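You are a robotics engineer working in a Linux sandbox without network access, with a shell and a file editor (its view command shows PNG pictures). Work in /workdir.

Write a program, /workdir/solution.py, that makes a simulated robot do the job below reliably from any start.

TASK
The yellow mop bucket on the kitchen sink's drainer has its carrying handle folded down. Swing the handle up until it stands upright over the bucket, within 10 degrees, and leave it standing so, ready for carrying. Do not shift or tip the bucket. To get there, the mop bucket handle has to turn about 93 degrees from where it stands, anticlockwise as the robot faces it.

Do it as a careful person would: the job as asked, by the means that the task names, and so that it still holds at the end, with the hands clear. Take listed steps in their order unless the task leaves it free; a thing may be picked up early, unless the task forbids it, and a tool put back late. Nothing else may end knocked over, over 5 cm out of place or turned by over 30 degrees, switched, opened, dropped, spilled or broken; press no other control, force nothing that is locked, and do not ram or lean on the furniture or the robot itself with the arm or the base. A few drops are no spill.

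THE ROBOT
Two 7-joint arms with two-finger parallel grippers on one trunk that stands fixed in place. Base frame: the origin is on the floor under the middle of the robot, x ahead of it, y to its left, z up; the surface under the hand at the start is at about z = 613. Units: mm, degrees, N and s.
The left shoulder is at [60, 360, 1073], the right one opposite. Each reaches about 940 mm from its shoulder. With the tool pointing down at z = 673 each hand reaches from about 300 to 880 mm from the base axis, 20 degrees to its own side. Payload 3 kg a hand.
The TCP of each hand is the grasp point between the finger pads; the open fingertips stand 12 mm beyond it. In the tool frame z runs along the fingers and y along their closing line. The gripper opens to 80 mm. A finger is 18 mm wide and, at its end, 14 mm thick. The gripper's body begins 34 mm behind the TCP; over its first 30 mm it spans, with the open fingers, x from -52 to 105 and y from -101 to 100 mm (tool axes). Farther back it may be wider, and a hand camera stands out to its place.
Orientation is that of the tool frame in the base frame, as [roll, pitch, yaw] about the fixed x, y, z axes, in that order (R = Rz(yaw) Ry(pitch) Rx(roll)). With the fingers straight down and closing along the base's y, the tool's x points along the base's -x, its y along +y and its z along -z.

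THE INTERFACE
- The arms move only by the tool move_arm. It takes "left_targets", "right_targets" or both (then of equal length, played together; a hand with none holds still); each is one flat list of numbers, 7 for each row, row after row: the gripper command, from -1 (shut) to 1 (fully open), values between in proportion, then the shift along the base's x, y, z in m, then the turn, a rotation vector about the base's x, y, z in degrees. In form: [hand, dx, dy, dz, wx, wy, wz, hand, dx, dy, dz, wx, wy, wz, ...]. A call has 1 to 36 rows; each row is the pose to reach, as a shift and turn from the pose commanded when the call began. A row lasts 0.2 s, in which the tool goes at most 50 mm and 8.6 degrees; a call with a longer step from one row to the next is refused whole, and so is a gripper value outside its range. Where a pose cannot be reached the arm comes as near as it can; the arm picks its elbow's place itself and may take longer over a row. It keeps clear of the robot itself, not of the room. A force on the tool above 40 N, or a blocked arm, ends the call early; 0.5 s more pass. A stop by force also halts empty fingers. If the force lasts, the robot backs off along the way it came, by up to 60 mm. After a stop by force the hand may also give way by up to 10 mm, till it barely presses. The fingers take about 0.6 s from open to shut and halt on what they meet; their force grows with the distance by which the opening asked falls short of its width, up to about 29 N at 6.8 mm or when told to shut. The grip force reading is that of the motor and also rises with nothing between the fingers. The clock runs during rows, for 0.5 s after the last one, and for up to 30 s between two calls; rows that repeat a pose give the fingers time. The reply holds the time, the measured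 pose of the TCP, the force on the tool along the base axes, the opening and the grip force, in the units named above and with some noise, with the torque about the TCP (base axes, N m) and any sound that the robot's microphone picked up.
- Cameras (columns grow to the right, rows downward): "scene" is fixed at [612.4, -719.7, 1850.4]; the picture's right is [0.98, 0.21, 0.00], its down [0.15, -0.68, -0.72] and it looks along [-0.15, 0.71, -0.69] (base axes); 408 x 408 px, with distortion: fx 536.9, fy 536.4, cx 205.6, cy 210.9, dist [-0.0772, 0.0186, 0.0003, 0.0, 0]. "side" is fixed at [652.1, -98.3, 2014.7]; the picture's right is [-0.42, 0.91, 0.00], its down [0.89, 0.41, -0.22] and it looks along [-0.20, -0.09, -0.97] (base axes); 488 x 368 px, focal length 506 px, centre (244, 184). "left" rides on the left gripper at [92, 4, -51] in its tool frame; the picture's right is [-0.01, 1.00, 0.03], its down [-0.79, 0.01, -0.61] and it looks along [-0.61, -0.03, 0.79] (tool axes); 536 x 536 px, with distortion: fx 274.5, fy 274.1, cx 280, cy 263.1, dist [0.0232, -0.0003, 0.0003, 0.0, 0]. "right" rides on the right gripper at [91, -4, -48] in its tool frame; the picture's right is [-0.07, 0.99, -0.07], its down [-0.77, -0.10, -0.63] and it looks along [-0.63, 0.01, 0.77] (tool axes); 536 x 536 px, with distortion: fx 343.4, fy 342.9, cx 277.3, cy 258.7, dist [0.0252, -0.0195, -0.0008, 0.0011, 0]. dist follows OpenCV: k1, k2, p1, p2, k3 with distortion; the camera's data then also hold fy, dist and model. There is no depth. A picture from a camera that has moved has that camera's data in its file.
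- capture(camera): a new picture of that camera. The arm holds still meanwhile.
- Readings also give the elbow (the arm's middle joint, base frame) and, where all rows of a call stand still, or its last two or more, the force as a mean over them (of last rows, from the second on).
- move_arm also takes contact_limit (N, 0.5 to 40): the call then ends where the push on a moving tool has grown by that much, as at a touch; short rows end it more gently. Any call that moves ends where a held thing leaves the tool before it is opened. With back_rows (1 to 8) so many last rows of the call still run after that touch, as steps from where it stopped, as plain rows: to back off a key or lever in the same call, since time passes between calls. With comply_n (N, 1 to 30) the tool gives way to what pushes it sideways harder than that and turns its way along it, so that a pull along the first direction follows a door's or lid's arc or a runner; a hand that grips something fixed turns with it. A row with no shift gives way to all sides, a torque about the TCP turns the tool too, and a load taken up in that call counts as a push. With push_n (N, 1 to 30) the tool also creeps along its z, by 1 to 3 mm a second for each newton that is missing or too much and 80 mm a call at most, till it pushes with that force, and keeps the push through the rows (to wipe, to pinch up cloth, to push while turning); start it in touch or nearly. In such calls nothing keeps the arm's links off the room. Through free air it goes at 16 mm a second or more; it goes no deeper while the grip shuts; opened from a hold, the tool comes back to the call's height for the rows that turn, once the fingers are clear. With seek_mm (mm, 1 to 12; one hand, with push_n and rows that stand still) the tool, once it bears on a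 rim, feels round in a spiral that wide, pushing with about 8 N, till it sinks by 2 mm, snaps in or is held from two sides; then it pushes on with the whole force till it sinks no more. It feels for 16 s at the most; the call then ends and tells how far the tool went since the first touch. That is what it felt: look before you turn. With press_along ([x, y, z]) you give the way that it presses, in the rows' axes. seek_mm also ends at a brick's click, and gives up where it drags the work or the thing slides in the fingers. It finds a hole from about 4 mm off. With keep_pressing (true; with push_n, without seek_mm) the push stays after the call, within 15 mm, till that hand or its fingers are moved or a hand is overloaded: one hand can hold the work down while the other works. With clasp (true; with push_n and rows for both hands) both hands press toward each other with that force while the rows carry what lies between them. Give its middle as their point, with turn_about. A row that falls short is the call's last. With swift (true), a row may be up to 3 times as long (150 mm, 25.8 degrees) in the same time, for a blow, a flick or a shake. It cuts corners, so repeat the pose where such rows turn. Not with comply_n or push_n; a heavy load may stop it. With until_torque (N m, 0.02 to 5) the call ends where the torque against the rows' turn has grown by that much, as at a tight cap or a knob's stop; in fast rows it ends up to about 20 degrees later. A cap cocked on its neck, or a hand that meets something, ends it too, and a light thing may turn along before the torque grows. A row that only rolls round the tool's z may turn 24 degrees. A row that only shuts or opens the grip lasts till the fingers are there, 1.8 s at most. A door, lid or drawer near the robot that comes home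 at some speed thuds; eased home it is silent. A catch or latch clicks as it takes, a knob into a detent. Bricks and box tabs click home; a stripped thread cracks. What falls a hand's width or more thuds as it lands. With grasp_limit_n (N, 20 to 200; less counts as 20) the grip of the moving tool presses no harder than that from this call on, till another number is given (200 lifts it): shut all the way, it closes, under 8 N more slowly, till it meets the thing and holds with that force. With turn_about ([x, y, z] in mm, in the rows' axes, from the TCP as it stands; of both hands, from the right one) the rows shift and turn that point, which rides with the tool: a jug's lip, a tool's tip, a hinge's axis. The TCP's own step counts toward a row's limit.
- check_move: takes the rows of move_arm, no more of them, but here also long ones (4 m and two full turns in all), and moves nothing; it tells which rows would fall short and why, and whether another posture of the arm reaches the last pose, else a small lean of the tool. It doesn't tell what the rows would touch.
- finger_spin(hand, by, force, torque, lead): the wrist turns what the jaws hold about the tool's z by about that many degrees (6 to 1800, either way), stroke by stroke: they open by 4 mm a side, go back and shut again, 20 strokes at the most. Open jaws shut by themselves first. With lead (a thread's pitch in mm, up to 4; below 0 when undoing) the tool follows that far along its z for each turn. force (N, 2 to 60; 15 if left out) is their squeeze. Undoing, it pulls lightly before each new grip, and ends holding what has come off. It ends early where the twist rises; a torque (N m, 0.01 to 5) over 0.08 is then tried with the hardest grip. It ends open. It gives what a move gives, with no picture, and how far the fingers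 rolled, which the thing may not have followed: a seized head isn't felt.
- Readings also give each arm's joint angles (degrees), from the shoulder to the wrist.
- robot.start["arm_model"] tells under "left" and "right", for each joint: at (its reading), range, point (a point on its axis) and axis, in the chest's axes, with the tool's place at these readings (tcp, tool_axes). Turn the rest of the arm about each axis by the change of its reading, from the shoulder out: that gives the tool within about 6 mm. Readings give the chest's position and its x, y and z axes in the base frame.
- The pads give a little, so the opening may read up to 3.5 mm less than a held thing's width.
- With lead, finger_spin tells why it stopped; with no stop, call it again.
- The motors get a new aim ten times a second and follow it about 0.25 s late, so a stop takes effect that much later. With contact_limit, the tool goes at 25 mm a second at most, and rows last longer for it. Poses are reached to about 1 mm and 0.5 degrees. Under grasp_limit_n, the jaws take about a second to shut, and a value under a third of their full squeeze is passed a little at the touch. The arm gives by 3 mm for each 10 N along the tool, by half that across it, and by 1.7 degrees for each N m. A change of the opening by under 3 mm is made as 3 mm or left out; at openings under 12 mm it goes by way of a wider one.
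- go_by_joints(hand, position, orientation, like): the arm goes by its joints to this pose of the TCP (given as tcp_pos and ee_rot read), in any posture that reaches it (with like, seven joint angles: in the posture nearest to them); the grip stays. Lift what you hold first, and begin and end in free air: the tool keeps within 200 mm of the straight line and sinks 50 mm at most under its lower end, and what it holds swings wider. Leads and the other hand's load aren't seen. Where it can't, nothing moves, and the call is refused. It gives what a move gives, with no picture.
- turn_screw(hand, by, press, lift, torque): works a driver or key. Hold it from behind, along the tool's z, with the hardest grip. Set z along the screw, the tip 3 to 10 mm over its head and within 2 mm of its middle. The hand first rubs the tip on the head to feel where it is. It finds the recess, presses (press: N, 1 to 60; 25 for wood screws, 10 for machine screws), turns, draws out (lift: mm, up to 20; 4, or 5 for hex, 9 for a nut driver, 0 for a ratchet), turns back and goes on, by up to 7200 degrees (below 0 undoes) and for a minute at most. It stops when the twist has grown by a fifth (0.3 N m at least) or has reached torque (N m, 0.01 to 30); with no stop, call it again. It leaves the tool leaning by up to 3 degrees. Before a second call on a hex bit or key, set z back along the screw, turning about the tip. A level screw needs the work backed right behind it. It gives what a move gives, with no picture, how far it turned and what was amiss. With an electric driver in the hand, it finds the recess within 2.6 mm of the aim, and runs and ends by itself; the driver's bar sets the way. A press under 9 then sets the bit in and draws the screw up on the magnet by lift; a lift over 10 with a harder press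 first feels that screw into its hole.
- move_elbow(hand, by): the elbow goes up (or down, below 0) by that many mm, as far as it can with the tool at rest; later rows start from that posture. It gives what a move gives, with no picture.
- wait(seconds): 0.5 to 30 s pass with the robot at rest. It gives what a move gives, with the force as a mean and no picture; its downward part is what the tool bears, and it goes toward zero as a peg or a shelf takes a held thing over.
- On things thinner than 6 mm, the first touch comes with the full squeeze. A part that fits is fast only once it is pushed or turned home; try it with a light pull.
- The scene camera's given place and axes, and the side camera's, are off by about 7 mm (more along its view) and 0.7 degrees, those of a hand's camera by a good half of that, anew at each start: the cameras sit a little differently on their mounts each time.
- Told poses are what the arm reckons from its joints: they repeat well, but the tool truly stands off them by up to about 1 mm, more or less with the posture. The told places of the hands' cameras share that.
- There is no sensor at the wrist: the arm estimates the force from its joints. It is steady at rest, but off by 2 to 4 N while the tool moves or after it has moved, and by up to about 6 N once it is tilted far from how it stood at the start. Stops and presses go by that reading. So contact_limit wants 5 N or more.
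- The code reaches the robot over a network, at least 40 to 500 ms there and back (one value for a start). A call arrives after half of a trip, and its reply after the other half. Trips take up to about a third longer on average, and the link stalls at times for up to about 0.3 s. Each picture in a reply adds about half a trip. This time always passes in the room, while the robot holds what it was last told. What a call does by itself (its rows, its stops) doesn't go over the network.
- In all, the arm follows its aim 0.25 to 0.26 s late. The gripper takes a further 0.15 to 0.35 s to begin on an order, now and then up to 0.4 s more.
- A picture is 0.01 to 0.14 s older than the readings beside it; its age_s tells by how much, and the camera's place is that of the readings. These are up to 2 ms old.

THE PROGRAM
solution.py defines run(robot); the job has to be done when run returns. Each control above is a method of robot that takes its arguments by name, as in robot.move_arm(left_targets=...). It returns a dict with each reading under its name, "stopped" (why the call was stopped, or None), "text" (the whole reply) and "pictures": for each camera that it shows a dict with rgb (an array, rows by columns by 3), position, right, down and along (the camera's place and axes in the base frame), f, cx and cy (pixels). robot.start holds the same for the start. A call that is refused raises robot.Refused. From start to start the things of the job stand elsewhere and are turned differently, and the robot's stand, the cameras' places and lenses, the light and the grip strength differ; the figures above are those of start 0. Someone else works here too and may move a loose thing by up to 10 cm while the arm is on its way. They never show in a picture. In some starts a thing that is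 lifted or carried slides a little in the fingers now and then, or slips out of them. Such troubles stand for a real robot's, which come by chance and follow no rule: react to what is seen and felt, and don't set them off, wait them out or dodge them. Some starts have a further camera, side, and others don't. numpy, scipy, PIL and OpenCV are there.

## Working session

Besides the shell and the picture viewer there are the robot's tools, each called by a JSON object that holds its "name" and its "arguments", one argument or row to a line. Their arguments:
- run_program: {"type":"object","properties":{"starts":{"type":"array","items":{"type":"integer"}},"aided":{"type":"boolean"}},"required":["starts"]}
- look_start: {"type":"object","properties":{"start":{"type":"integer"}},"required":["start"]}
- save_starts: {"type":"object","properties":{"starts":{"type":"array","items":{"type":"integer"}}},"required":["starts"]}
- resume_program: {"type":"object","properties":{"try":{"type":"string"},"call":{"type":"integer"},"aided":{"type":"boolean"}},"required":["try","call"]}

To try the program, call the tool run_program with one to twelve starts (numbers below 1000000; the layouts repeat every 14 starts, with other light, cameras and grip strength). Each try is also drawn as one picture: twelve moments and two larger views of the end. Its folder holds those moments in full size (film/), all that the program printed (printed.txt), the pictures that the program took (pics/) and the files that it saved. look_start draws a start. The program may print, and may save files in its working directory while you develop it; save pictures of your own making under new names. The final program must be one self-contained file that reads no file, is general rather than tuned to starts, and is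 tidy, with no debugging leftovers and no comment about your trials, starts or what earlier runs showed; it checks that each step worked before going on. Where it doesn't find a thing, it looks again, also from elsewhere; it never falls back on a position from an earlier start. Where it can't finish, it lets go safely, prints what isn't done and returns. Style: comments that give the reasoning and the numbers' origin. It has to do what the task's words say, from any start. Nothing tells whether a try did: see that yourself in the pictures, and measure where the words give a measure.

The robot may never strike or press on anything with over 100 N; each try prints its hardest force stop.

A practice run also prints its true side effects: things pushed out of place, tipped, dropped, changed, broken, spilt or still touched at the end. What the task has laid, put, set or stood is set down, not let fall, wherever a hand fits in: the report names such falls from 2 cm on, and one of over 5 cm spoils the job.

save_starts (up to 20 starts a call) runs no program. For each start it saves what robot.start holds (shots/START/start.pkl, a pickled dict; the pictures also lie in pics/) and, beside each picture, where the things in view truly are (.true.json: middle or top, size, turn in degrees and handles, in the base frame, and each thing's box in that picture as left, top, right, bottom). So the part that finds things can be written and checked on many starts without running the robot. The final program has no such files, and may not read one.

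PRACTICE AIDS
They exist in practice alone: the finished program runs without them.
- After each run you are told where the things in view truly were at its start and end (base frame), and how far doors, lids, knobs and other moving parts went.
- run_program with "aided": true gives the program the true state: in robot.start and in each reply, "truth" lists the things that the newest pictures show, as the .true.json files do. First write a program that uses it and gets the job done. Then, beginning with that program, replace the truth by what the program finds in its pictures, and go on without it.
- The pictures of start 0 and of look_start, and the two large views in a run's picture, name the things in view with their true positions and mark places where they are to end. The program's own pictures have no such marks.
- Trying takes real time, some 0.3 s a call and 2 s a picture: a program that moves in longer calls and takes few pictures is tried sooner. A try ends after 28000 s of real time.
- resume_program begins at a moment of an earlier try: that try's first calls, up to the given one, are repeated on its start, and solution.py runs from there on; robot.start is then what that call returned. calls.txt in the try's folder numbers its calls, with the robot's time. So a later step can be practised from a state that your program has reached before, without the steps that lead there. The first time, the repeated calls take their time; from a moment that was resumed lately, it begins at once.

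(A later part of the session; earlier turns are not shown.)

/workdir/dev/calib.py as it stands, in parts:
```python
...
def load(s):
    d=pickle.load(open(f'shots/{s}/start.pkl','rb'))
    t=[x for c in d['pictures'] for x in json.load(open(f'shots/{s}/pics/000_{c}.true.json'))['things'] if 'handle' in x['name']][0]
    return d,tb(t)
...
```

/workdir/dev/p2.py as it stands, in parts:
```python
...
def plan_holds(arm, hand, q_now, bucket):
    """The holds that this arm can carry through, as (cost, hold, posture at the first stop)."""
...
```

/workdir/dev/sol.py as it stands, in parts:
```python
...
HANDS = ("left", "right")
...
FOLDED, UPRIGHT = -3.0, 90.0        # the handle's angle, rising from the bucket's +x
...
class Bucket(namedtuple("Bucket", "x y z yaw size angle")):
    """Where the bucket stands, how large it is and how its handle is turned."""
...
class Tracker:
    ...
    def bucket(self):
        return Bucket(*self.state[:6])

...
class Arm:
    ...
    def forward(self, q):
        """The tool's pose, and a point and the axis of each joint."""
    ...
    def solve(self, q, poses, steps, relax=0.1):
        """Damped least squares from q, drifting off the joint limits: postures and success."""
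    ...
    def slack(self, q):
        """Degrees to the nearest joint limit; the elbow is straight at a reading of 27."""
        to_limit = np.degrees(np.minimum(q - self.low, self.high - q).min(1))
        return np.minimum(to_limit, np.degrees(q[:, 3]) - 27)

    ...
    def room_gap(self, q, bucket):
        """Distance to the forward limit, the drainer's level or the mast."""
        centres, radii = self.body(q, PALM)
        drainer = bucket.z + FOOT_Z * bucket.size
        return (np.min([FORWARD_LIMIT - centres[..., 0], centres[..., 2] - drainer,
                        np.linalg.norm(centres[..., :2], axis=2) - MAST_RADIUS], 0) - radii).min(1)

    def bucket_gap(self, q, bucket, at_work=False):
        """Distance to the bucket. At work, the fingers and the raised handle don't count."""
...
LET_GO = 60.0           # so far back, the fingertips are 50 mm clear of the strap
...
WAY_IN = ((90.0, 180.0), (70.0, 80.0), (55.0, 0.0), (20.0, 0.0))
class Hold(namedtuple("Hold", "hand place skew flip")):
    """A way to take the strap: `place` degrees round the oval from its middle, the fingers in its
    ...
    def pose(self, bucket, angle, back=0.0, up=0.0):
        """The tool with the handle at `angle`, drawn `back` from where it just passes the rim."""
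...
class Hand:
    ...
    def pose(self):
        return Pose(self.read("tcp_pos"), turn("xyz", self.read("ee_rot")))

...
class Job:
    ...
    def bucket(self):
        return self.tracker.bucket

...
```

```bash
cd /workdir && cat dev/arm0.py dev/tplan.py dev/mk.sh dev/calib.py dev/grid.py
```

```text
import numpy as np
from scipy.spatial.transform import Rotation as Rot
def rot(axis,deg): return Rot.from_euler(axis,deg,degrees=True).as_matrix()
class Arm:
    def __init__(s,start,hand):
        m=start['arm_model'][hand]; C=np.array(start['chest axes']).T; c=np.array(start['chest position'])
        s.hand=hand; s.at=np.radians(m['at']); s.lo,s.hi=np.radians(m['range']).T
        s.pt=np.array(m['point'])@C.T+c; ax=np.array(m['axis'])@C.T; s.ax=ax/np.linalg.norm(ax,axis=1,keepdims=True)
        s.tcp=C@m['tcp']+c; s.R=Rot.from_matrix(C@np.array(m['tool_axes']).T).as_matrix()
    def fk(s,q):
        R=np.broadcast_to(np.eye(3),(len(q),3,3)); p=np.broadcast_to(s.pt[0],(len(q),3)); P=[];A=[]
        link=np.diff(np.vstack([s.pt,s.tcp]),axis=0)
        for j in range(7):
            P.append(p);A.append(R@s.ax[j]); R=R@Rot.from_rotvec(np.outer(q[:,j]-s.at[j],s.ax[j])).as_matrix(); p=p+R@link[j]
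        return p,R@s.R,np.stack(P,1),np.stack(A,1)
    def ik(s,q,p,R,steps,relax=0.):
        for k in range(steps+1):
            p0,R0,P,A=s.fk(q); e=np.hstack([(p-p0)/300,Rot.from_matrix(R@R0.transpose(0,2,1)).as_rotvec()])
            if k==steps: return q,np.linalg.norm(e,axis=1)<0.004
            J=np.concatenate([np.cross(A,p0[:,None]-P)/300,A],2); Jt=J.transpose(0,2,1)
            z=-(relax if k<steps-3 else 0)*((2*q-s.lo-s.hi)/(s.hi-s.lo))**3
            d=z+(J@np.linalg.solve(Jt@J+0.002*np.eye(6),e[...,None]-Jt@z[...,None]))[...,0]
            q=np.clip(q+d*np.minimum(1,0.5/(np.abs(d).max(1,keepdims=True)+1e-9)),s.lo,s.hi)
    def slack(s,q):
        lo=s.lo.copy(); lo[3]=np.radians(27)
        return np.degrees(np.minimum(q-lo,s.hi-q).min(-1))
HAND=np.array([[x,y,z] for x in(-52,-25,0,35,70,105) for y in((-101,-50,0,50,101) if -30<x<40 else(-25,25)) for z in(-34,-85)],float)
def bucket_gap(b,X):
    L=(X-b[:3])@rot('z',b[3]); ax=b[4]*np.array([148,200.]); r=np.linalg.norm(L[...,:2]/ax,axis=-1)+1e-9
    side=(r-1)*r/(np.linalg.norm(L[...,:2]/ax**2,axis=-1)+1e-9); top=L[...,2]-45*b[4]
    return np.where((side>0)&(top>0),np.hypot(side,top),np.maximum(side,top))
def gaps(arm,q,b):
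    p,R,P,A=arm.fk(q); H=p[:,None]+HAND@R.transpose(0,2,1)
    B=np.stack([P[:,2],P[:,3],P[:,3]*.67+P[:,4]*.33,P[:,3]*.33+P[:,4]*.67,P[:,4],P[:,6],p-130*R[:,:,2]],1); rad=np.array([90,100,80,110,110,80,70.])
    X=np.concatenate([H,B],1); r=np.r_[np.zeros(len(HAND)),rad]
    return (bucket_gap(b,X)-r).min(1),(X[...,0]+r).max(1),(X[...,2]-r).min(1)-(b[2]-243*b[4]),(np.hypot(X[...,0]+40,X[...,1])-r).min(1)
def pinch(b,th,t,psi,flip,back=0.,overlap=7.5):
    t=np.radians(t); n=np.array([np.cos(t)/148,np.sin(t)/199.6,0]); n/=np.linalg.norm(n)
    z=-rot('z',psi)@n; y=np.array([0,0,flip*1.]); tip=b[4]*np.array([148*np.cos(t),199.6*np.sin(t),0])-n*(overlap-9*abs(np.sin(np.radians(psi))))
    F=rot('z',b[3])@rot('y',-th)
    return b[:3]+F@(tip-(12+back)*z),F@np.array([np.cross(y,z),y,z]).T
def plan(arms,b,qnow,psis=(-15,0,15)):
    out=[]; rng=np.random.default_rng(0)
    for h,arm in arms.items():
        G=[(t,psi,f) for t in(-60,-52,-45,-37,-30,-20,-10,0,8,36,45,52,60) for psi in psis for f in(1,-1)]; K=6
        way=[(b[5],70)]+[(th,0) for th in np.linspace(b[5],90,8)]+[(90,30)]
        W=[[pinch(b,th,*g,back) for g in G] for th,back in way]
        q=np.clip(qnow[h]+rng.normal(size=(len(G)*K,7))*[.7,.5,.9,.2,1,.5,1.3],arm.lo,arm.hi); ok=True; Q=[]
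        for i,w in enumerate(W):
            q,o=arm.ik(q,np.repeat([x[0] for x in w],K,0),np.repeat([x[1] for x in w],K,0),30 if i==0 else 5,0.3 if i==0 else 0.1); ok=ok&o; Q.append(q)
        Q=np.array(Q); sl=arm.slack(Q).min(0); g=[x.reshape(len(Q),-1) for x in gaps(arm,Q.reshape(-1,7),b)]
        gb,far,low,col=g[0].min(0),g[1].max(0),g[2].min(0),g[3].min(0); jump=np.degrees(np.abs(np.diff(Q,axis=0)).max((0,2)))
        for i in np.flatnonzero(ok&(gb>8)&(far<900)&(low>20)&(sl>3)&(jump<40)&(col>50)):
            t,psi,f=G[i//K]
            cost=30*(1/np.cos(np.radians(t))-1)+abs(psi)*0.7+max(0,25-sl[i])*1.5+max(0,jump[i]-15)*0.7+max(0,far[i]-820)*0.2+np.abs(Q[0,i]-qnow[h]).sum()
            out.append(dict(cost=round(cost,1),h=h,g=G[i//K],sl=round(sl[i]),gb=round(gb[i]),far=round(far[i]),low=round(low[i]),col=round(col[i]),jump=round(jump[i]),Q=Q[:,i]))
    return sorted(out,key=lambda d:d['cost'])
import sys,time; sys.path.insert(0,'dev')
from calib import load
from sol import *
import types
np.set_printoptions(suppress=True,linewidth=200)
I=lambda q:np.degrees(q).round().astype(int).tolist()
for s in range(14):
    d,b=load(s); b=Bucket(*b); J=Job(types.SimpleNamespace(start=d)); t0=time.time()
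    H=J.holds(J.hands.values()); hold,q=H[0]; hand=J.hands[hold.hand]; o=[h for h in J.hands.values() if h is not hand][0]
    w=plan_viewpoints(o.arm,o.mount,o.joints,b,WATCH)
    print(s,len(H),tuple(hold),I(q),'watch',len(w),w[0][0].position.round(),o.arm.way_is_clear(o.joints,w[0][1],b),end=' ')
    for side in (1,-1):
        qq=hand.joints; tot=0; cl=[]
        for *pl,roll in SURVEY:
            v=plan_viewpoints(hand.arm,hand.mount,qq,b,(*pl,side*roll)); tot+=np.abs(v[0][1]-qq).max(); cl.append(int(hand.arm.way_is_clear(qq,v[0][1],b))); qq=v[0][1]
        cl.append(int(hand.arm.way_is_clear(qq,q,b))); print('|',round(tot+np.abs(q-qq).max(),1),cl,end=' ')
    print(round(time.time()-t0,1))
cd /workdir; cat dev/p1.py dev/p2.py > dev/sol.py; cat dev/sol.py "$@" > solution.py
import sys,pickle,json,glob,time; sys.path.insert(0,'dev')
import vis0
from vis0 import *
from grid import grid
import scipy.sparse as sp, scipy.sparse.linalg as sl
def tb(t):
    P=np.array(t['pivot']);d=np.array(t['handles'][0])-P; a=t['axis']
    y1=np.arctan2(d[1],d[0]); y2=np.arctan2(-a[0],a[1]); y=y1+0.5*np.angle(np.exp(1j*(y2-y1))) if t['now']>60 else y2
    return np.array([*P,np.degrees(y),np.linalg.norm(d)/141.8,90-t['now']])
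def load(s):
    d=pickle.load(open(f'shots/{s}/start.pkl','rb'))
    t=[x for c in d['pictures'] for x in json.load(open(f'shots/{s}/pics/000_{c}.true.json'))['things'] if 'handle' in x['name']][0]
    return d,tb(t)
def bundle(sets,S,free,reaches):
    for reach in reaches:
        M=Mesh(S); dV=[verts({**S,k:S[k]+0.1}) for k in free]; nf=len(free)
        H=np.eye(nf)*0.05; G=np.zeros(nf); keep=[]; allr=[]
        for st in sets:
            names=sorted(st['e']); n=6+6*len(names); J=[];R=[]
            for v in st['views']:
                b=st['b'];e=st['e'][v.name]; E,nn=contour(M,v,b,e)
                if len(E)<5: continue
                L=M.L[E[:,0]]; V0=M.V[E].mean(1)
                f=lambda V,b,e:(v.pix(v.local(place(V,L,b),e))*nn).sum(1)
                q,ok=match(v,v.pix(v.local(place(V0,L,b),e)),nn,reach); f0=f(V0,b,e); r=(q*nn).sum(1)-f0
                j=np.zeros((len(r),nf+n))
                for k in range(nf): j[:,k]=(f(dV[k][E].mean(1),b,e)-f0)/0.1
                o=nf+6+6*names.index(v.name)
                for k in range(6):
                    d=np.eye(6)[k]*1e-3; j[:,nf+k]=(f(V0,b+d,e)-f0)/1e-3; j[:,o+k]=(f(V0,b,e+d)-f0)/1e-3
                w=ok/np.sqrt(1+(r/(reach/5))**2)/1.0; J.append(j*w[:,None]);R.append(r*w); allr+=list(r[ok])
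            sig=np.r_[.4,.4,.4,.2,.003,.2,np.concatenate([[3,3,3,.3,.3,.3] if c in('left','right') else [5,5,8,.5,.5,.5] for c in names])]
            J.append(np.hstack([np.zeros((n,nf)),np.diag(1/sig)]));R.append(np.r_[st['t']-st['b'],-np.concatenate([st['e'][c] for c in names])]/sig)
            J=np.vstack(J);R=np.concatenate(R);A=J.T@J;g=J.T@R;Ci=np.linalg.inv(A[nf:,nf:]);B=A[:nf,nf:]
            H+=A[:nf,:nf]-B@Ci@B.T;G+=g[:nf]-B@Ci@g[nf:];keep.append((Ci,B,g[nf:],names))
        ds=np.linalg.solve(H,G)
        for k,d in zip(free,ds): S[k]+=float(np.clip(d,-4,4))
        for st,(Ci,B,g,names) in zip(sets,keep):
            d=Ci@(g-B.T@ds); st['b']=st['b']+d[:6]
            for i,c in enumerate(names): st['e'][c]=st['e'][c]+d[6+6*i:12+6*i]
        print(reach,len(allr),np.median(np.abs(allr)).round(3),np.median(allr).round(3),flush=True)
    print({k:round(v,1) for k,v in S.items()})
if __name__=='__main__':
    sets=[]
    for s in range(40):
        d,b=load(s); views=[View(c,p) for c,p in d['pictures'].items()]
        if s==2:
            views+=[View('right',v['pictures']['right']) for v in pickle.load(open('runs/002_start2/views.pkl','rb'))[1:]+pickle.load(open('runs/003_start2/views.pkl','rb'))[:2]]
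        if s in(2,3,13):
            f=sorted(glob.glob(f'runs/005_start{s}/pics/*.json'))[4]; c=json.load(open(f)); c['rgb']=cv2.imread(f[:-4]+'png')[:,:,::-1].copy(); n=f.split('_')[-1][:-5]
            views.append(View(n,c,[v.white for v in views if v.name==n][0]))
        sets.append(dict(views=views,b=b.copy(),t=b,e={c:np.zeros(6) for c in d['pictures']}))
    S=dict(SH); bundle(sets,S,[k for k in S if k not in('wz2',)],[10,8,6,4,4,3,3,3,3,3])
    pickle.dump((S,[(s['b'],s['e']) for s in sets]),open('dev/shape.pkl','wb'))
    for c in ['left','right','scene','side']:
        e=np.array([s['e'][c] for s in sets]); print(c,e.mean(0).round(2),e.std(0).round(2))
    M=Mesh(S); st=sets[2]
    ims=[draw(M,st['views'][i],st['b'],st['e']['right']) for i in [4,7,9,10,13,14]]+[draw(M,sets[s]['views'][i],sets[s]['b'],sets[s]['e'][sets[s]['views'][i].name]) for s,i in [(3,2),(12,2),(6,0)]]
    grid(ims,'pics/a.png',3)
import sys,glob,numpy as np,cv2
def grid(ims,out,cols=4,size=None):
    if size: ims=[cv2.resize(i,(size,int(size*i.shape[0]/i.shape[1])),interpolation=cv2.INTER_AREA if size<i.shape[1] else cv2.INTER_CUBIC) for i in ims]
    h=max(i.shape[0] for i in ims); w=max(i.shape[1] for i in ims)
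    rows=-(-len(ims)//cols); G=np.zeros((rows*h,cols*w,3),np.uint8)
    for k,i in enumerate(ims): G[k//cols*h:k//cols*h+i.shape[0],k%cols*w:k%cols*w+i.shape[1]]=i
    cv2.imwrite(out,G)
if __name__=='__main__':
    cols,size=int(sys.argv[1]),int(sys.argv[2]); ims=[]
    for f in sys.argv[3:]:
        i=cv2.imread(f); cv2.putText(i,'/'.join(f.split('/')[-3::2]),(4,16),0,0.55,(0,255,0),1); ims.append(i)
    grid(ims,'pics/a.png',cols,size)
```

```bash
cd /workdir && cat > dev/dbg.py <<'E'
import sys,time; sys.path.insert(0,'dev')
from calib import load
from sol import *
import types
np.set_printoptions(suppress=True,linewidth=200)
d,b=load(0); bucket=Bucket(*b); J=Job(types.SimpleNamespace(start=d)); print(bucket)
for hand in HANDS:
    arm=J.hands[hand].arm; q_now=J.hands[hand].joints
    print(np.degrees(arm.low),np.degrees(arm.high), arm.forward(q_now[None])[0], J.hands[hand].pose)
    places = (-60, -52, -45, -37, -30, -20, -10, 0, 38, 45, 52, 60)
    holds = 8 * [Hold(hand, *choice) for choice in product(places, (-15, 0, 15), (1, -1))]
    scatter = np.random.default_rng(0).normal(size=(len(holds), 7))
    q = np.clip(q_now + scatter * [0.7, 0.5, 0.9, 0.2, 1.0, 0.5, 1.3], arm.low, arm.high)
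    way = ([(bucket.angle, *stop) for stop in WAY_IN] + [(angle,) for angle in np.linspace(bucket.angle, UPRIGHT, 8)] + [(UPRIGHT, LET_GO)])
    postures=[]; P=True
    for stop in way:
        poses = {hold: hold.pose(bucket, *stop) for hold in set(holds)}
        steps, relax = (6, 0.1) if postures else (30, 0.3)
        q, reached = arm.solve(q, [poses[hold] for hold in holds], steps, relax)
        postures.append(q); P=P&reached
        print(np.round(stop),reached.sum(),P.sum(),(P&(arm.bucket_gap(q,bucket,True)>12)).sum(),(P&(arm.slack(q)>3)).sum(),(P&(arm.room_gap(q,bucket)>0)).sum())
E
OMP_NUM_THREADS=1 python3 dev/dbg.py
```

```text
Bucket(x=np.float64(668.0), y=np.float64(-164.0), z=np.float64(1120.0), yaw=np.float64(-132.41253304142046), size=np.float64(0.9348869126272588), angle=np.float64(-3.0))
[-164.  -99. -164.    6. -164.  -33. -209.] [164.  99. 164. 174. 164. 179. 119.] Pose(position=array([[ 334.52278077,   -3.51101714, 1419.34950876]]), axes=array([[[-0.99999621,  0.0027471 , -0.00017381],
        [ 0.002747  ,  0.99999605,  0.0005869 ],
        [ 0.00017542,  0.00058642, -0.99999981]]])) Pose(position=array([ 335.2,   -3.5, 1419.3]), axes=array([[-0.99999391,  0.00349065,  0.        ],
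       [ 0.00349065,  0.99999391,  0.        ],
       [ 0.        ,  0.        , -1.        ]]))
[ -3.  90. 180.] 150 150 150 146 27
[-3. 70. 80.] 142 136 136 136 56
[-3. 55.  0.] 142 136 136 134 84
[-3. 20.  0.] 143 136 136 135 95
[-3.] 146 136 136 135 98
[10.] 145 136 136 136 108
[24.] 146 136 136 136 111
[37.] 151 136 136 136 114
[50.] 151 136 136 135 120
[63.] 141 135 135 135 128
[77.] 136 130 130 130 126
[90.] 134 129 129 125 125
[90. 60.] 132 125 125 123 125
[-164.  -99. -164.    6. -164.  -33. -209.] [164.  99. 164. 174. 164. 179. 119.] Pose(position=array([[ 399.74154043, -438.95169759, 1410.38813442]]), axes=array([[[-0.99999915,  0.00118931,  0.00052566],
        [ 0.00118941,  0.99999928,  0.00018391],
        [-0.00052544,  0.00018453, -0.99999984]]])) Pose(position=array([ 399.8, -439. , 1410.5]), axes=array([[-0.99999848,  0.00174533,  0.        ],
       [ 0.00174533,  0.99999848,  0.        ],
       [-0.        ,  0.        , -1.        ]]))
[ -3.  90. 180.] 365 365 365 346 308
[-3. 70. 80.] 325 302 302 290 240
[-3. 55.  0.] 233 216 216 189 182
[-3. 20.  0.] 217 199 199 190 179
[-3.] 220 193 193 187 175
[10.] 340 192 192 188 174
[24.] 416 192 192 188 176
[37.] 402 185 185 181 174
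[50.] 366 173 173 172 164
[63.] 336 141 141 141 132
[77.] 300 115 115 115 106
[90.] 277 97 97 95 89
[90. 60.] 256 77 77 77 70
```

View /workdir/runs/005_start2/film.png

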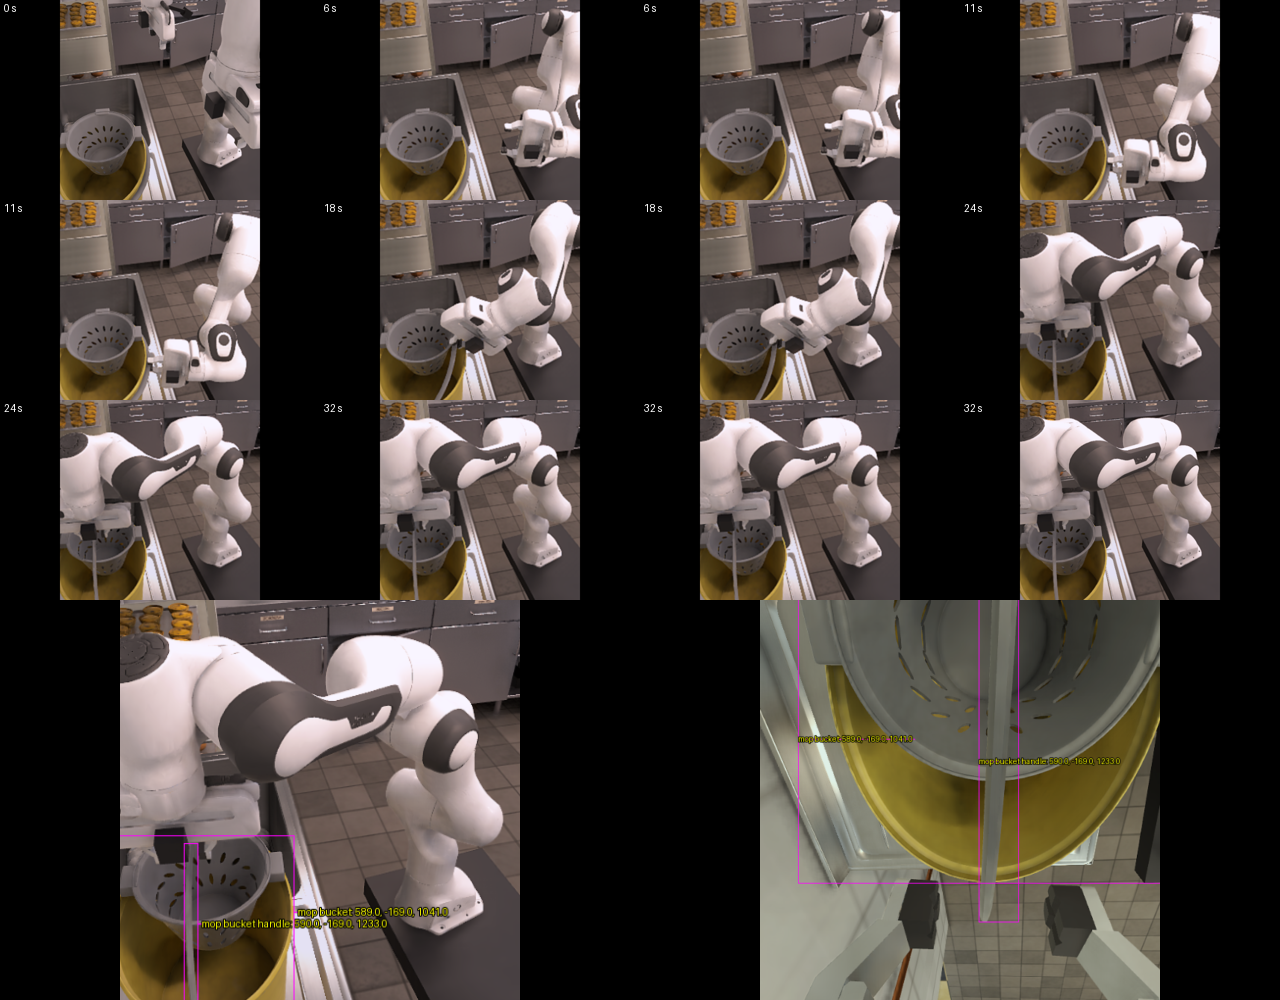

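```bash
cd /workdir && cat >> dev/dbg.py <<'E'
    pace = np.degrees(np.abs(np.diff(postures, axis=0)).max(2)); print(np.sort(pace.max(0)[P])[:20].round()); print(pace[:,P][:,:10].round())
    print(len(plan_holds(arm,hand,q_now,bucket)))
E
OMP_NUM_THREADS=1 python3 dev/dbg.py | grep -v '^\[.*\] [0-9]'; OMP_NUM_THREADS=1 python3 dev/tplan.py
```

```text
Bucket(x=np.float64(668.0), y=np.float64(-164.0), z=np.float64(1120.0), yaw=np.float64(-132.41253304142046), size=np.float64(0.9348869126272588), angle=np.float64(-3.0))
[-164.  -99. -164.    6. -164.  -33. -209.] [164.  99. 164. 174. 164. 179. 119.] Pose(position=array([[ 334.52278077,   -3.51101714, 1419.34950876]]), axes=array([[[-0.99999621,  0.0027471 , -0.00017381],
        [ 0.002747  ,  0.99999605,  0.0005869 ],
        [ 0.00017542,  0.00058642, -0.99999981]]])) Pose(position=array([ 335.2,   -3.5, 1419.3]), axes=array([[-0.99999391,  0.00349065,  0.        ],
       [ 0.00349065,  0.99999391,  0.        ],
       [ 0.        ,  0.        , -1.        ]]))
[11. 13. 13. 13. 13. 13. 13. 13. 13. 14. 14. 14. 14. 14. 14. 14. 14. 14. 14. 14.]
[[18. 13. 11. 14. 12. 10. 13. 11. 11. 11.]
 [13. 10.  8. 23.  9.  8. 14.  8.  8.  8.]
 [ 7.  4.  3.  9.  3.  4.  3.  5.  4.  3.]
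 [ 4.  2.  2.  4.  2.  3.  2.  3.  2.  2.]
 [ 8. 10. 10. 11.  9. 10. 11. 10. 10.  9.]
 [ 8. 10. 10. 12.  9. 11. 12.  9. 11. 10.]
 [ 9. 10. 11. 13. 10. 13. 13.  9. 12. 11.]
 [ 9. 11. 14.  7. 13. 15. 14.  9. 13. 13.]
 [14. 15. 17.  7. 17. 18. 19.  8. 15. 15.]
 [29. 25. 22.  6. 23. 20. 30. 13. 16. 16.]
 [44. 45. 25.  6. 29. 20. 40. 21. 17. 17.]
 [11. 12.  8. 15.  9. 11. 20. 28.  7.  7.]]
8
[-164.  -99. -164.    6. -164.  -33. -209.] [164.  99. 164. 174. 164. 179. 119.] Pose(position=array([[ 399.74154043, -438.95169759, 1410.38813442]]), axes=array([[[-0.99999915,  0.00118931,  0.00052566],
        [ 0.00118941,  0.99999928,  0.00018391],
        [-0.00052544,  0.00018453, -0.99999984]]])) Pose(position=array([ 399.8, -439. , 1410.5]), axes=array([[-0.99999848,  0.00174533,  0.        ],
       [ 0.00174533,  0.99999848,  0.        ],
       [-0.        ,  0.        , -1.        ]]))
[16. 16. 17. 19. 19. 21. 21. 21. 22. 22. 22. 23. 23. 23. 23. 23. 23. 23. 23. 24.]
[[17. 18. 20. 20. 18. 19. 17. 17. 17. 16.]
 [14. 15. 15. 14. 16. 14. 15. 15. 12. 15.]
 [ 8.  9.  7.  7.  7.  7.  5.  5.  5.  9.]
 [ 4.  6.  4.  4.  4.  4.  3.  3.  3.  5.]
 [21. 15. 21. 21. 19. 21. 17. 17. 20. 21.]
 [22. 22. 26. 28. 25. 26. 22. 22. 26. 16.]
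 [21. 24. 27. 33. 35. 49. 26. 28. 29. 17.]
 [18. 22. 22. 27. 26. 27. 22. 25. 21. 18.]
 [16. 16. 17. 18. 18. 17. 18. 20. 15. 18.]
 [13. 15. 13. 14. 18. 17. 19. 22. 19. 20.]
 [24. 17. 15. 14. 30. 28. 23. 33. 26. 27.]
 [ 6.  7.  7.  8. 13. 12. 18. 16. 28. 29.]]
14Traceback (most recent call last):
  File "/workdir/dev/tplan.py", line 9, in <module>
    H=J.holds(J.hands.values()); hold,q=H[0]; hand=J.hands[hold.hand]; o=[h for h in J.hands.values() if h is not hand][0]
  File "/workdir/dev/sol.py", line 794, in holds
    raise Setback("no hand can follow the handle's swing from here")
sol.Setback: no hand can follow the handle's swing from here
```

```bash
cd /workdir && sed -i 's/t0=time.time()$/J.tracker.state[:6]=b; t0=time.time()/' dev/tplan.py && OMP_NUM_THREADS=1 python3 dev/tplan.py; cat dev/e2.py dev/e3.py dev/base.py
```

```text
0 22 ('left', -45, 0, 1) [4, 46, 95, 108, -134, 122, 7] watch 224 [ 446. -360. 1441.] True | 5.7 [1, 1, 0] | 3.7 [1, 1, 0] 1.0
1 32 ('right', -20, 0, 1) [4, 18, -22, 91, 96, 104, -17] watch 150 [ 608.  182. 1455.] True | 4.0 [1, 1, 0] | 3.4 [1, 1, 1] 1.0
2 11 ('left', -52, -15, -1) [27, -30, -6, 138, 105, 50, -28] watch 221 [ 373. -373. 1465.] True | 4.4 [1, 1, 1] | 4.2 [1, 1, 1] 1.0
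3 25 ('right', -10, 0, 1) [-37, 12, -4, 94, 84, 122, -16] watch 127 [ 535.   17. 1490.] True | 3.8 [1, 1, 0] | 3.0 [1, 1, 1] 1.0
4 6 ('right', 0, 15, 1) [-25, -49, -2, 156, 93, 84, -19] watch 202 [ 478.  127. 1450.] True | 3.7 [1, 1, 1] | 2.9 [1, 1, 1] 1.0
5 18 ('left', 38, 0, -1) [-23, 32, 4, 66, 86, 124, -6] watch 183 [ 518. -175. 1491.] True | 3.5 [1, 1, 1] | 4.0 [1, 1, 0] 1.0
6 3 ('right', 38, 0, -1) [5, -33, 34, 134, -91, 46, 23] watch 132 [ 611.  154. 1484.] True | 3.4 [1, 1, 1] | 4.8 [1, 1, 1] 1.0
7 24 ('left', -30, 0, 1) [51, -5, 7, 115, -94, 85, 20] watch 138 [ 609. -167. 1481.] True | 4.7 [1, 1, 0] | 3.2 [1, 1, 1] 1.0
8 22 ('left', -20, 0, 1) [-65, 63, 144, 155, -125, 86, 6] watch 219 [ 413. -292. 1458.] True | 5.3 [1, 1, 0] | 4.1 [1, 1, 0] 1.0
9 3 ('right', 45, 0, -1) [54, -37, 7, 143, -99, 59, 18] watch 197 [ 488.  257. 1495.] True | 3.0 [1, 1, 1] | 4.8 [1, 1, 1] 1.0
10 14 ('right', 38, 0, 1) [54, 19, 22, 88, -96, 106, -166] watch 205 [ 509.  298. 1464.] True | 4.3 [1, 1, 1] | 6.6 [1, 1, 0] 1.0
11 42 ('right', -10, 0, 1) [-15, 20, -12, 88, 88, 119, -17] watch 172 [ 530.  114. 1453.] True | 3.8 [1, 1, 0] | 3.0 [1, 1, 1] 1.0
12 28 ('left', 38, 0, -1) [8, -4, -26, 117, 84, 105, -22] watch 209 [ 479. -205. 1451.] True | 3.3 [1, 1, 1] | 3.6 [1, 1, 0] 1.0
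13 15 ('left', 45, 0, -1) [4, 31, 4, 68, 87, 111, -7] watch 223 [ 367. -395. 1475.] True | 4.1 [1, 1, 1] | 4.0 [1, 1, 0] 1.0
def tb(t):
    P=np.array(t['pivot']);d=np.array(t['handles'][0])-P; a=t['axis']
    y1=np.arctan2(d[1],d[0]); y2=np.arctan2(-a[0],a[1]); y=y1+0.5*np.angle(np.exp(1j*(y2-y1))) if t['now']>60 else y2
    return np.array([*P,np.degrees(y),np.linalg.norm(d)/141.8,90-t['now']])
def run(robot):
    B=Bot(robot); T=lambda r:[x for x in r['truth'] if 'handle' in x['name']][0]
    b=tb(T(robot.start)); arms={h:Arm(robot.start,h) for h in('left','right')}
    P=plan(arms,b,{h:a.at for h,a in arms.items()})[0]; h=P['h']; g=P['g']; o='left' if h=='right' else 'right'; arm=arms[h]
    print(h,g)
    def say(tag):
        r=B.last; t=T(r)
        print(tag,r['time'],'err',np.round(B.pose(h)[0]-B.cmd[h][0],1),'F',r[h+'_ft_force'],'w',r[h+'_grip_width'],r[h+'_gripper_force'],'q',np.round(r[h+'_joint angles']).astype(int),t['pivot'],t['axis'][:2],t['now'],r['stopped'] or '',[l for l in r['text'].split('\n') if 'sound' in l or 'heard' in l] or '')
    B.move(o,[(np.array([330,450 if o=='left' else -450,1420.]),B.cmd[o][1])])
    p,R=pinch(b,b[5],*g,100); p=p+[0,0,120]; q,ok=arm.ik(P['Q'][:1],p[None],R[None],15)
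    path=np.linspace(arm.at,q[0],20); print('gap',gaps(arm,path,b)[0].min(),ok)
    B.last=robot.go_by_joints(hand=h,position=p.tolist(),orientation=Rot.from_matrix(R).as_euler('xyz',degrees=True).tolist(),like=np.degrees(q[0]).tolist()); B.cmd[h]=(p,R); say('joints'); print(np.degrees(q).round(), B.last['text'].split('\n')[0],B.last['text'].split('\n')[-1])
    B.move(h,[pinch(b,b[5],*g,100),pinch(b,b[5],*g,25)],grip=-0.5,step=25); say('pre')
    robot.capture(camera=h)
    sw=[pinch(b,th,*g) for th in np.linspace(b[5],90,32)]
    print(robot.check_move(**{h+'_targets':B.flat(h,sw)})['text'])
    B.move(h,[sw[0]],step=4); say('in')
    B.move(h,[sw[0]]*2,grip=-1); say('shut')
    robot.capture(camera=h)
    for i,j in[(1,4),(4,8),(8,16),(16,26),(26,32)]:
        B.move(h,sw[i:j]); say(f'swing {93-3*(j-1)}')
    robot.capture(camera=h)
    B.move(h,[sw[-1]]*2,grip=0); say('open')
    B.move(h,[pinch(b,90,*g,35)],step=10); say('back')
    B.last=robot.wait(seconds=5); say('wait')
def tb(t):
    P=np.array(t['pivot']);d=np.array(t['handles'][0])-P; a=t['axis']
    y1=np.arctan2(d[1],d[0]); y2=np.arctan2(-a[0],a[1]); y=y1+0.5*np.angle(np.exp(1j*(y2-y1))) if t['now']>60 else y2
    return np.array([*P,np.degrees(y),np.linalg.norm(d)/141.8,90-t['now']])
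def run(robot):
    B=Bot(robot); T=lambda r:[x for x in r['truth'] if 'handle' in x['name']][0]
    b=tb(T(robot.start)); arms={h:Arm(robot.start,h) for h in('left','right')}
    P=plan(arms,b,{h:a.at for h,a in arms.items()})[0]; h=P['h']; g=P['g']; o='left' if h=='right' else 'right'; arm=arms[h]
    print(h,g)
    def say(tag):
        r=B.last; t=T(r)
        print(tag,r['time'],'err',np.round(B.pose(h)[0]-B.cmd[h][0],1),'F',r[h+'_ft_force'],'w',r[h+'_grip_width'],r[h+'_gripper_force'],'q',np.round(r[h+'_joint angles']).astype(int),t['pivot'],t['axis'][:2],t['now'],r['stopped'] or '',[l for l in r['text'].split('\n') if 'sound' in l or 'heard' in l] or '')
    B.move(o,[(np.array([330,450 if o=='left' else -450,1420.]),B.cmd[o][1])])
    p,R=pinch(b,b[5],*g,100); p=p+[0,0,120]; q,ok=arm.ik(P['Q'][:1],p[None],R[None],15)
    path=np.linspace(arm.at,q[0],20); print('gap',gaps(arm,path,b)[0].min(),ok)
    B.last=robot.go_by_joints(hand=h,position=p.tolist(),orientation=Rot.from_matrix(R).as_euler('xyz',degrees=True).tolist(),like=np.degrees(q[0]).tolist()); B.cmd[h]=(p,R)
    B.move(h,[pinch(b,b[5],*g,100),pinch(b,b[5],*g,25)],grip=-0.5,step=25)
    robot.capture(camera=h)
    for ov in (1,2.5,4,5.5,7,8.5,10,11.5,13,15):
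        b=tb(T(B.last)); a0=b[5]; log=[ov]
        st=lambda:(B.last[h+'_grip_width'],(np.array(T(B.last)['pivot'])-b[:3]).astype(int).tolist(),T(B.last)['now'])
        B.move(h,[pinch(b,a0,*g,15,ov),pinch(b,a0,*g,0,ov)],step=4,grip=-0.5); log.append(st()[1])
        B.move(h,[pinch(b,a0,*g,0,ov)]*2,grip=-1); log.append(st())
        B.move(h,[pinch(b,a,*g,0,ov) for a in np.linspace(a0,9,6)]); log.append(st())
        B.move(h,[pinch(b,a,*g,0,ov) for a in np.linspace(9,30,8)]); log.append(st())
        B.move(h,[pinch(b,a,*g,0,ov) for a in np.linspace(30,-2.7,12)])
        B.move(h,[pinch(b,-2.7,*g,0,ov)]*2,grip=-0.5); print(*log)
import numpy as np, cv2, pickle
from scipy.spatial.transform import Rotation as Rot
def unit(v):
    v=np.asarray(v,float); return v/np.linalg.norm(v)
def pose(r,h):
    return np.array(r[h+'_tcp_pos'],float), Rot.from_euler('xyz',r[h+'_ee_rot'],degrees=True).as_matrix()
class Bot:
    def __init__(s,robot):
        s.robot=robot; s.last=robot.start; s.grip={'left':1.,'right':1.}; s.shots=[]
        s.cmd={h:pose(s.last,h) for h in s.grip}
    def pose(s,h): return pose(s.last,h)
    def rows(s,h,poses,step=45,turn=8):
        p0,R0=s.cmd[h]; out=[]
        for p,R in poses:
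            w=Rot.from_matrix(R@R0.T).as_rotvec()
            n=max(1,int(np.ceil(max(np.linalg.norm(p-p0)/step,np.degrees(np.linalg.norm(w))/turn))))
            for k in range(1,n+1): out.append((p0+(p-p0)*k/n,Rot.from_rotvec(w*k/n).as_matrix()@R0))
            p0,R0=p,R
        return out
    def flat(s,h,rows):
        p0,R0=s.cmd[h]; f=[]
        for p,R in rows: f+=[s.grip[h],*((p-p0)/1000),*Rot.from_matrix(R@R0.T).as_rotvec(degrees=True)]
        return [float(x) for x in f]
    def move(s,h,poses,grip=None,step=45,turn=8,**kw):
        if grip is not None: s.grip[h]=grip
        rows=s.rows(h,poses,step,turn)
        for i in range(0,len(rows),36):
            s.last=s.robot.move_arm(**{h+'_targets':s.flat(h,rows[i:i+36])},**kw)
            s.cmd[h]=rows[i:i+36][-1]
            if s.last['stopped'] or np.linalg.norm(s.pose(h)[0]-s.cmd[h][0])>6: print('short',s.pose(h)[0]-s.cmd[h][0]); s.cmd[h]=s.pose(h); break
        return s.last
    def say(s,h,tag=''):
        r=s.last
        print(tag,'t',r['time'],r[h+'_tcp_pos'],r[h+'_ee_rot'],'err',np.round(s.pose(h)[0]-s.cmd[h][0],1),'F',r[h+'_ft_force'],'M',r[h+'_moment'],'w',r[h+'_grip_width'],r[h+'_gripper_force'],'q',r[h+'_joint angles'],r['stopped'])
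def mount(r,h):
    p,R=pose(r,h); c=r['pictures'][h]
    return R.T@(c['position']-p), R.T@np.array([c['right'],c['down'],c['along']]).T
def cam_pose(m,eye,at,down):
    z=unit(np.array(at,float)-eye); x=unit(np.cross(down,z)); y=np.cross(z,x)
    R=Rot.from_matrix(np.array([x,y,z]).T@m[1].T).as_matrix()
    return eye-R@m[0],R
```

View /workdir/start0/pics/000_scene.png

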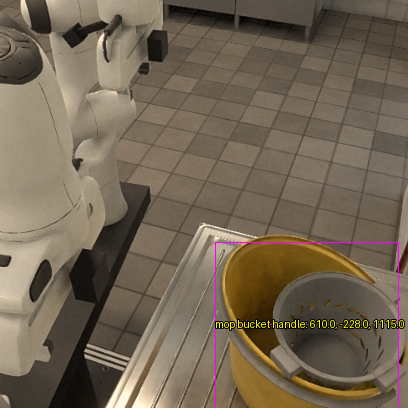

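```bash
cd /workdir && ls runs/005_start13/film | head -20; python3 dev/grid.py 3 480 start0/pics/000_side.png shots/3/pics/000_side.png shots/5/pics/000_side.png shots/1/pics/000_scene.png shots/6/pics/000_scene.png shots/9/pics/000_scene.png; cat runs/005_start13/printed.txt | cut -c1-250
```

```text
00_0s.png
01_5s.png
02_5s.png
03_11s.png
04_11s.png
05_17s.png
06_17s.png
07_23s.png
08_23s.png
09_31s.png
10_31s.png
11_31s.png
left (45, 0, -1)
gap 65.08659992925976 [ True]
joints 5.2 err [ 0.2  0.1 -0. ] F [-3.2, 0.1, -2.8] w 79.9 0.0 q [ 14  32 -13  74  92 117 -14] [577.0, -187.0, 1150.0] [-0.42, 0.91] 93.0  
[[ 17.  33. -17.  74.  94. 118. -14.]] time: 5.2 chest axes: [[1.0, 0.0001, 0.0], [-0.0001, 1.0, 0.0], [0.0, 0.0, 1.0]]
pre 7.5 err [-0.3  0.  -0.5] F [-2.0, 0.4, -1.5] w 20.5 0.2 q [ 21  32 -12  88  89 109 -29] [577.0, -187.0, 1150.0] [-0.42, 0.91] 93.0  
every row is in reach
in 10.0 err [-0.3  0.   0.5] F [-1.0, 0.9, -3.0] w 20.5 0.1 q [ 22  31 -11  90  89 107 -29] [577.0, -187.0, 1150.0] [-0.42, 0.91] 93.0  
shut 11.5 err [-0.3  0.1  0.3] F [-1.0, 0.8, -3.0] w 7.4 29.7 q [ 22  31 -11  90  89 107 -29] [577.0, -187.0, 1150.0] [-0.42, 0.91] 92.7  
swing 84 13.0 err [ 0.4  0.2 -0. ] F [-1.1, 1.2, -4.1] w 7.6 29.7 q [ 24  28 -12  88  84 104 -32] [577.0, -186.0, 1150.0] [-0.42, 0.91] 83.9  
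swing 72 14.7 err [0.1 0.5 0.2] F [-1.7, 1.3, -3.2] w 7.6 29.4 q [ 27  24 -14  88  77  98 -35] [577.0, -186.0, 1150.0] [-0.42, 0.91] 71.9  
swing 48 16.9 err [ 0.3  0.5 -0.4] F [-0.8, 0.7, -2.9] w 7.6 29.9 q [ 34  13 -15  91  61  84 -40] [577.0, -186.0, 1150.0] [-0.42, 0.91] 48.2  
swing 18 19.6 err [0.1 0.4 0.4] F [-1.4, 0.7, -3.8] w 7.4 30.1 q [ 42  -1 -10 103  38  59 -41] [577.0, -186.0, 1150.0] [-0.43, 0.9] 18.1  
swing 0 21.5 err [0.1 0.5 0.3] F [-0.3, 0.5, -4.0] w 7.6 29.8 q [ 44  -8  -4 112  20  44 -36] [577.0, -187.0, 1150.0] [-0.43, 0.9] 0.8  
open 23.4 err [0.2 0.4 0. ] F [-0.3, -0.4, 0.1] w 39.6 0.0 q [ 44  -8  -4 112  20  44 -36] [577.0, -186.0, 1150.0] [-0.43, 0.9] 0.2  
back 24.9 err [ 0.2  0.1 -0.1] F [0.4, 0.5, 0.8] w 39.6 0.1 q [ 48 -12  -9 112  18  48 -34] [577.0, -186.0, 1150.0] [-0.43, 0.9] 0.2  
wait 30.5 err [0.1 0.  0. ] F [0.2, 0.6, 1.0] w 39.6 0.0 q [ 48 -12  -9 112  18  48 -34] [577.0, -186.0, 1150.0] [-0.43, 0.9] 0.2  
```

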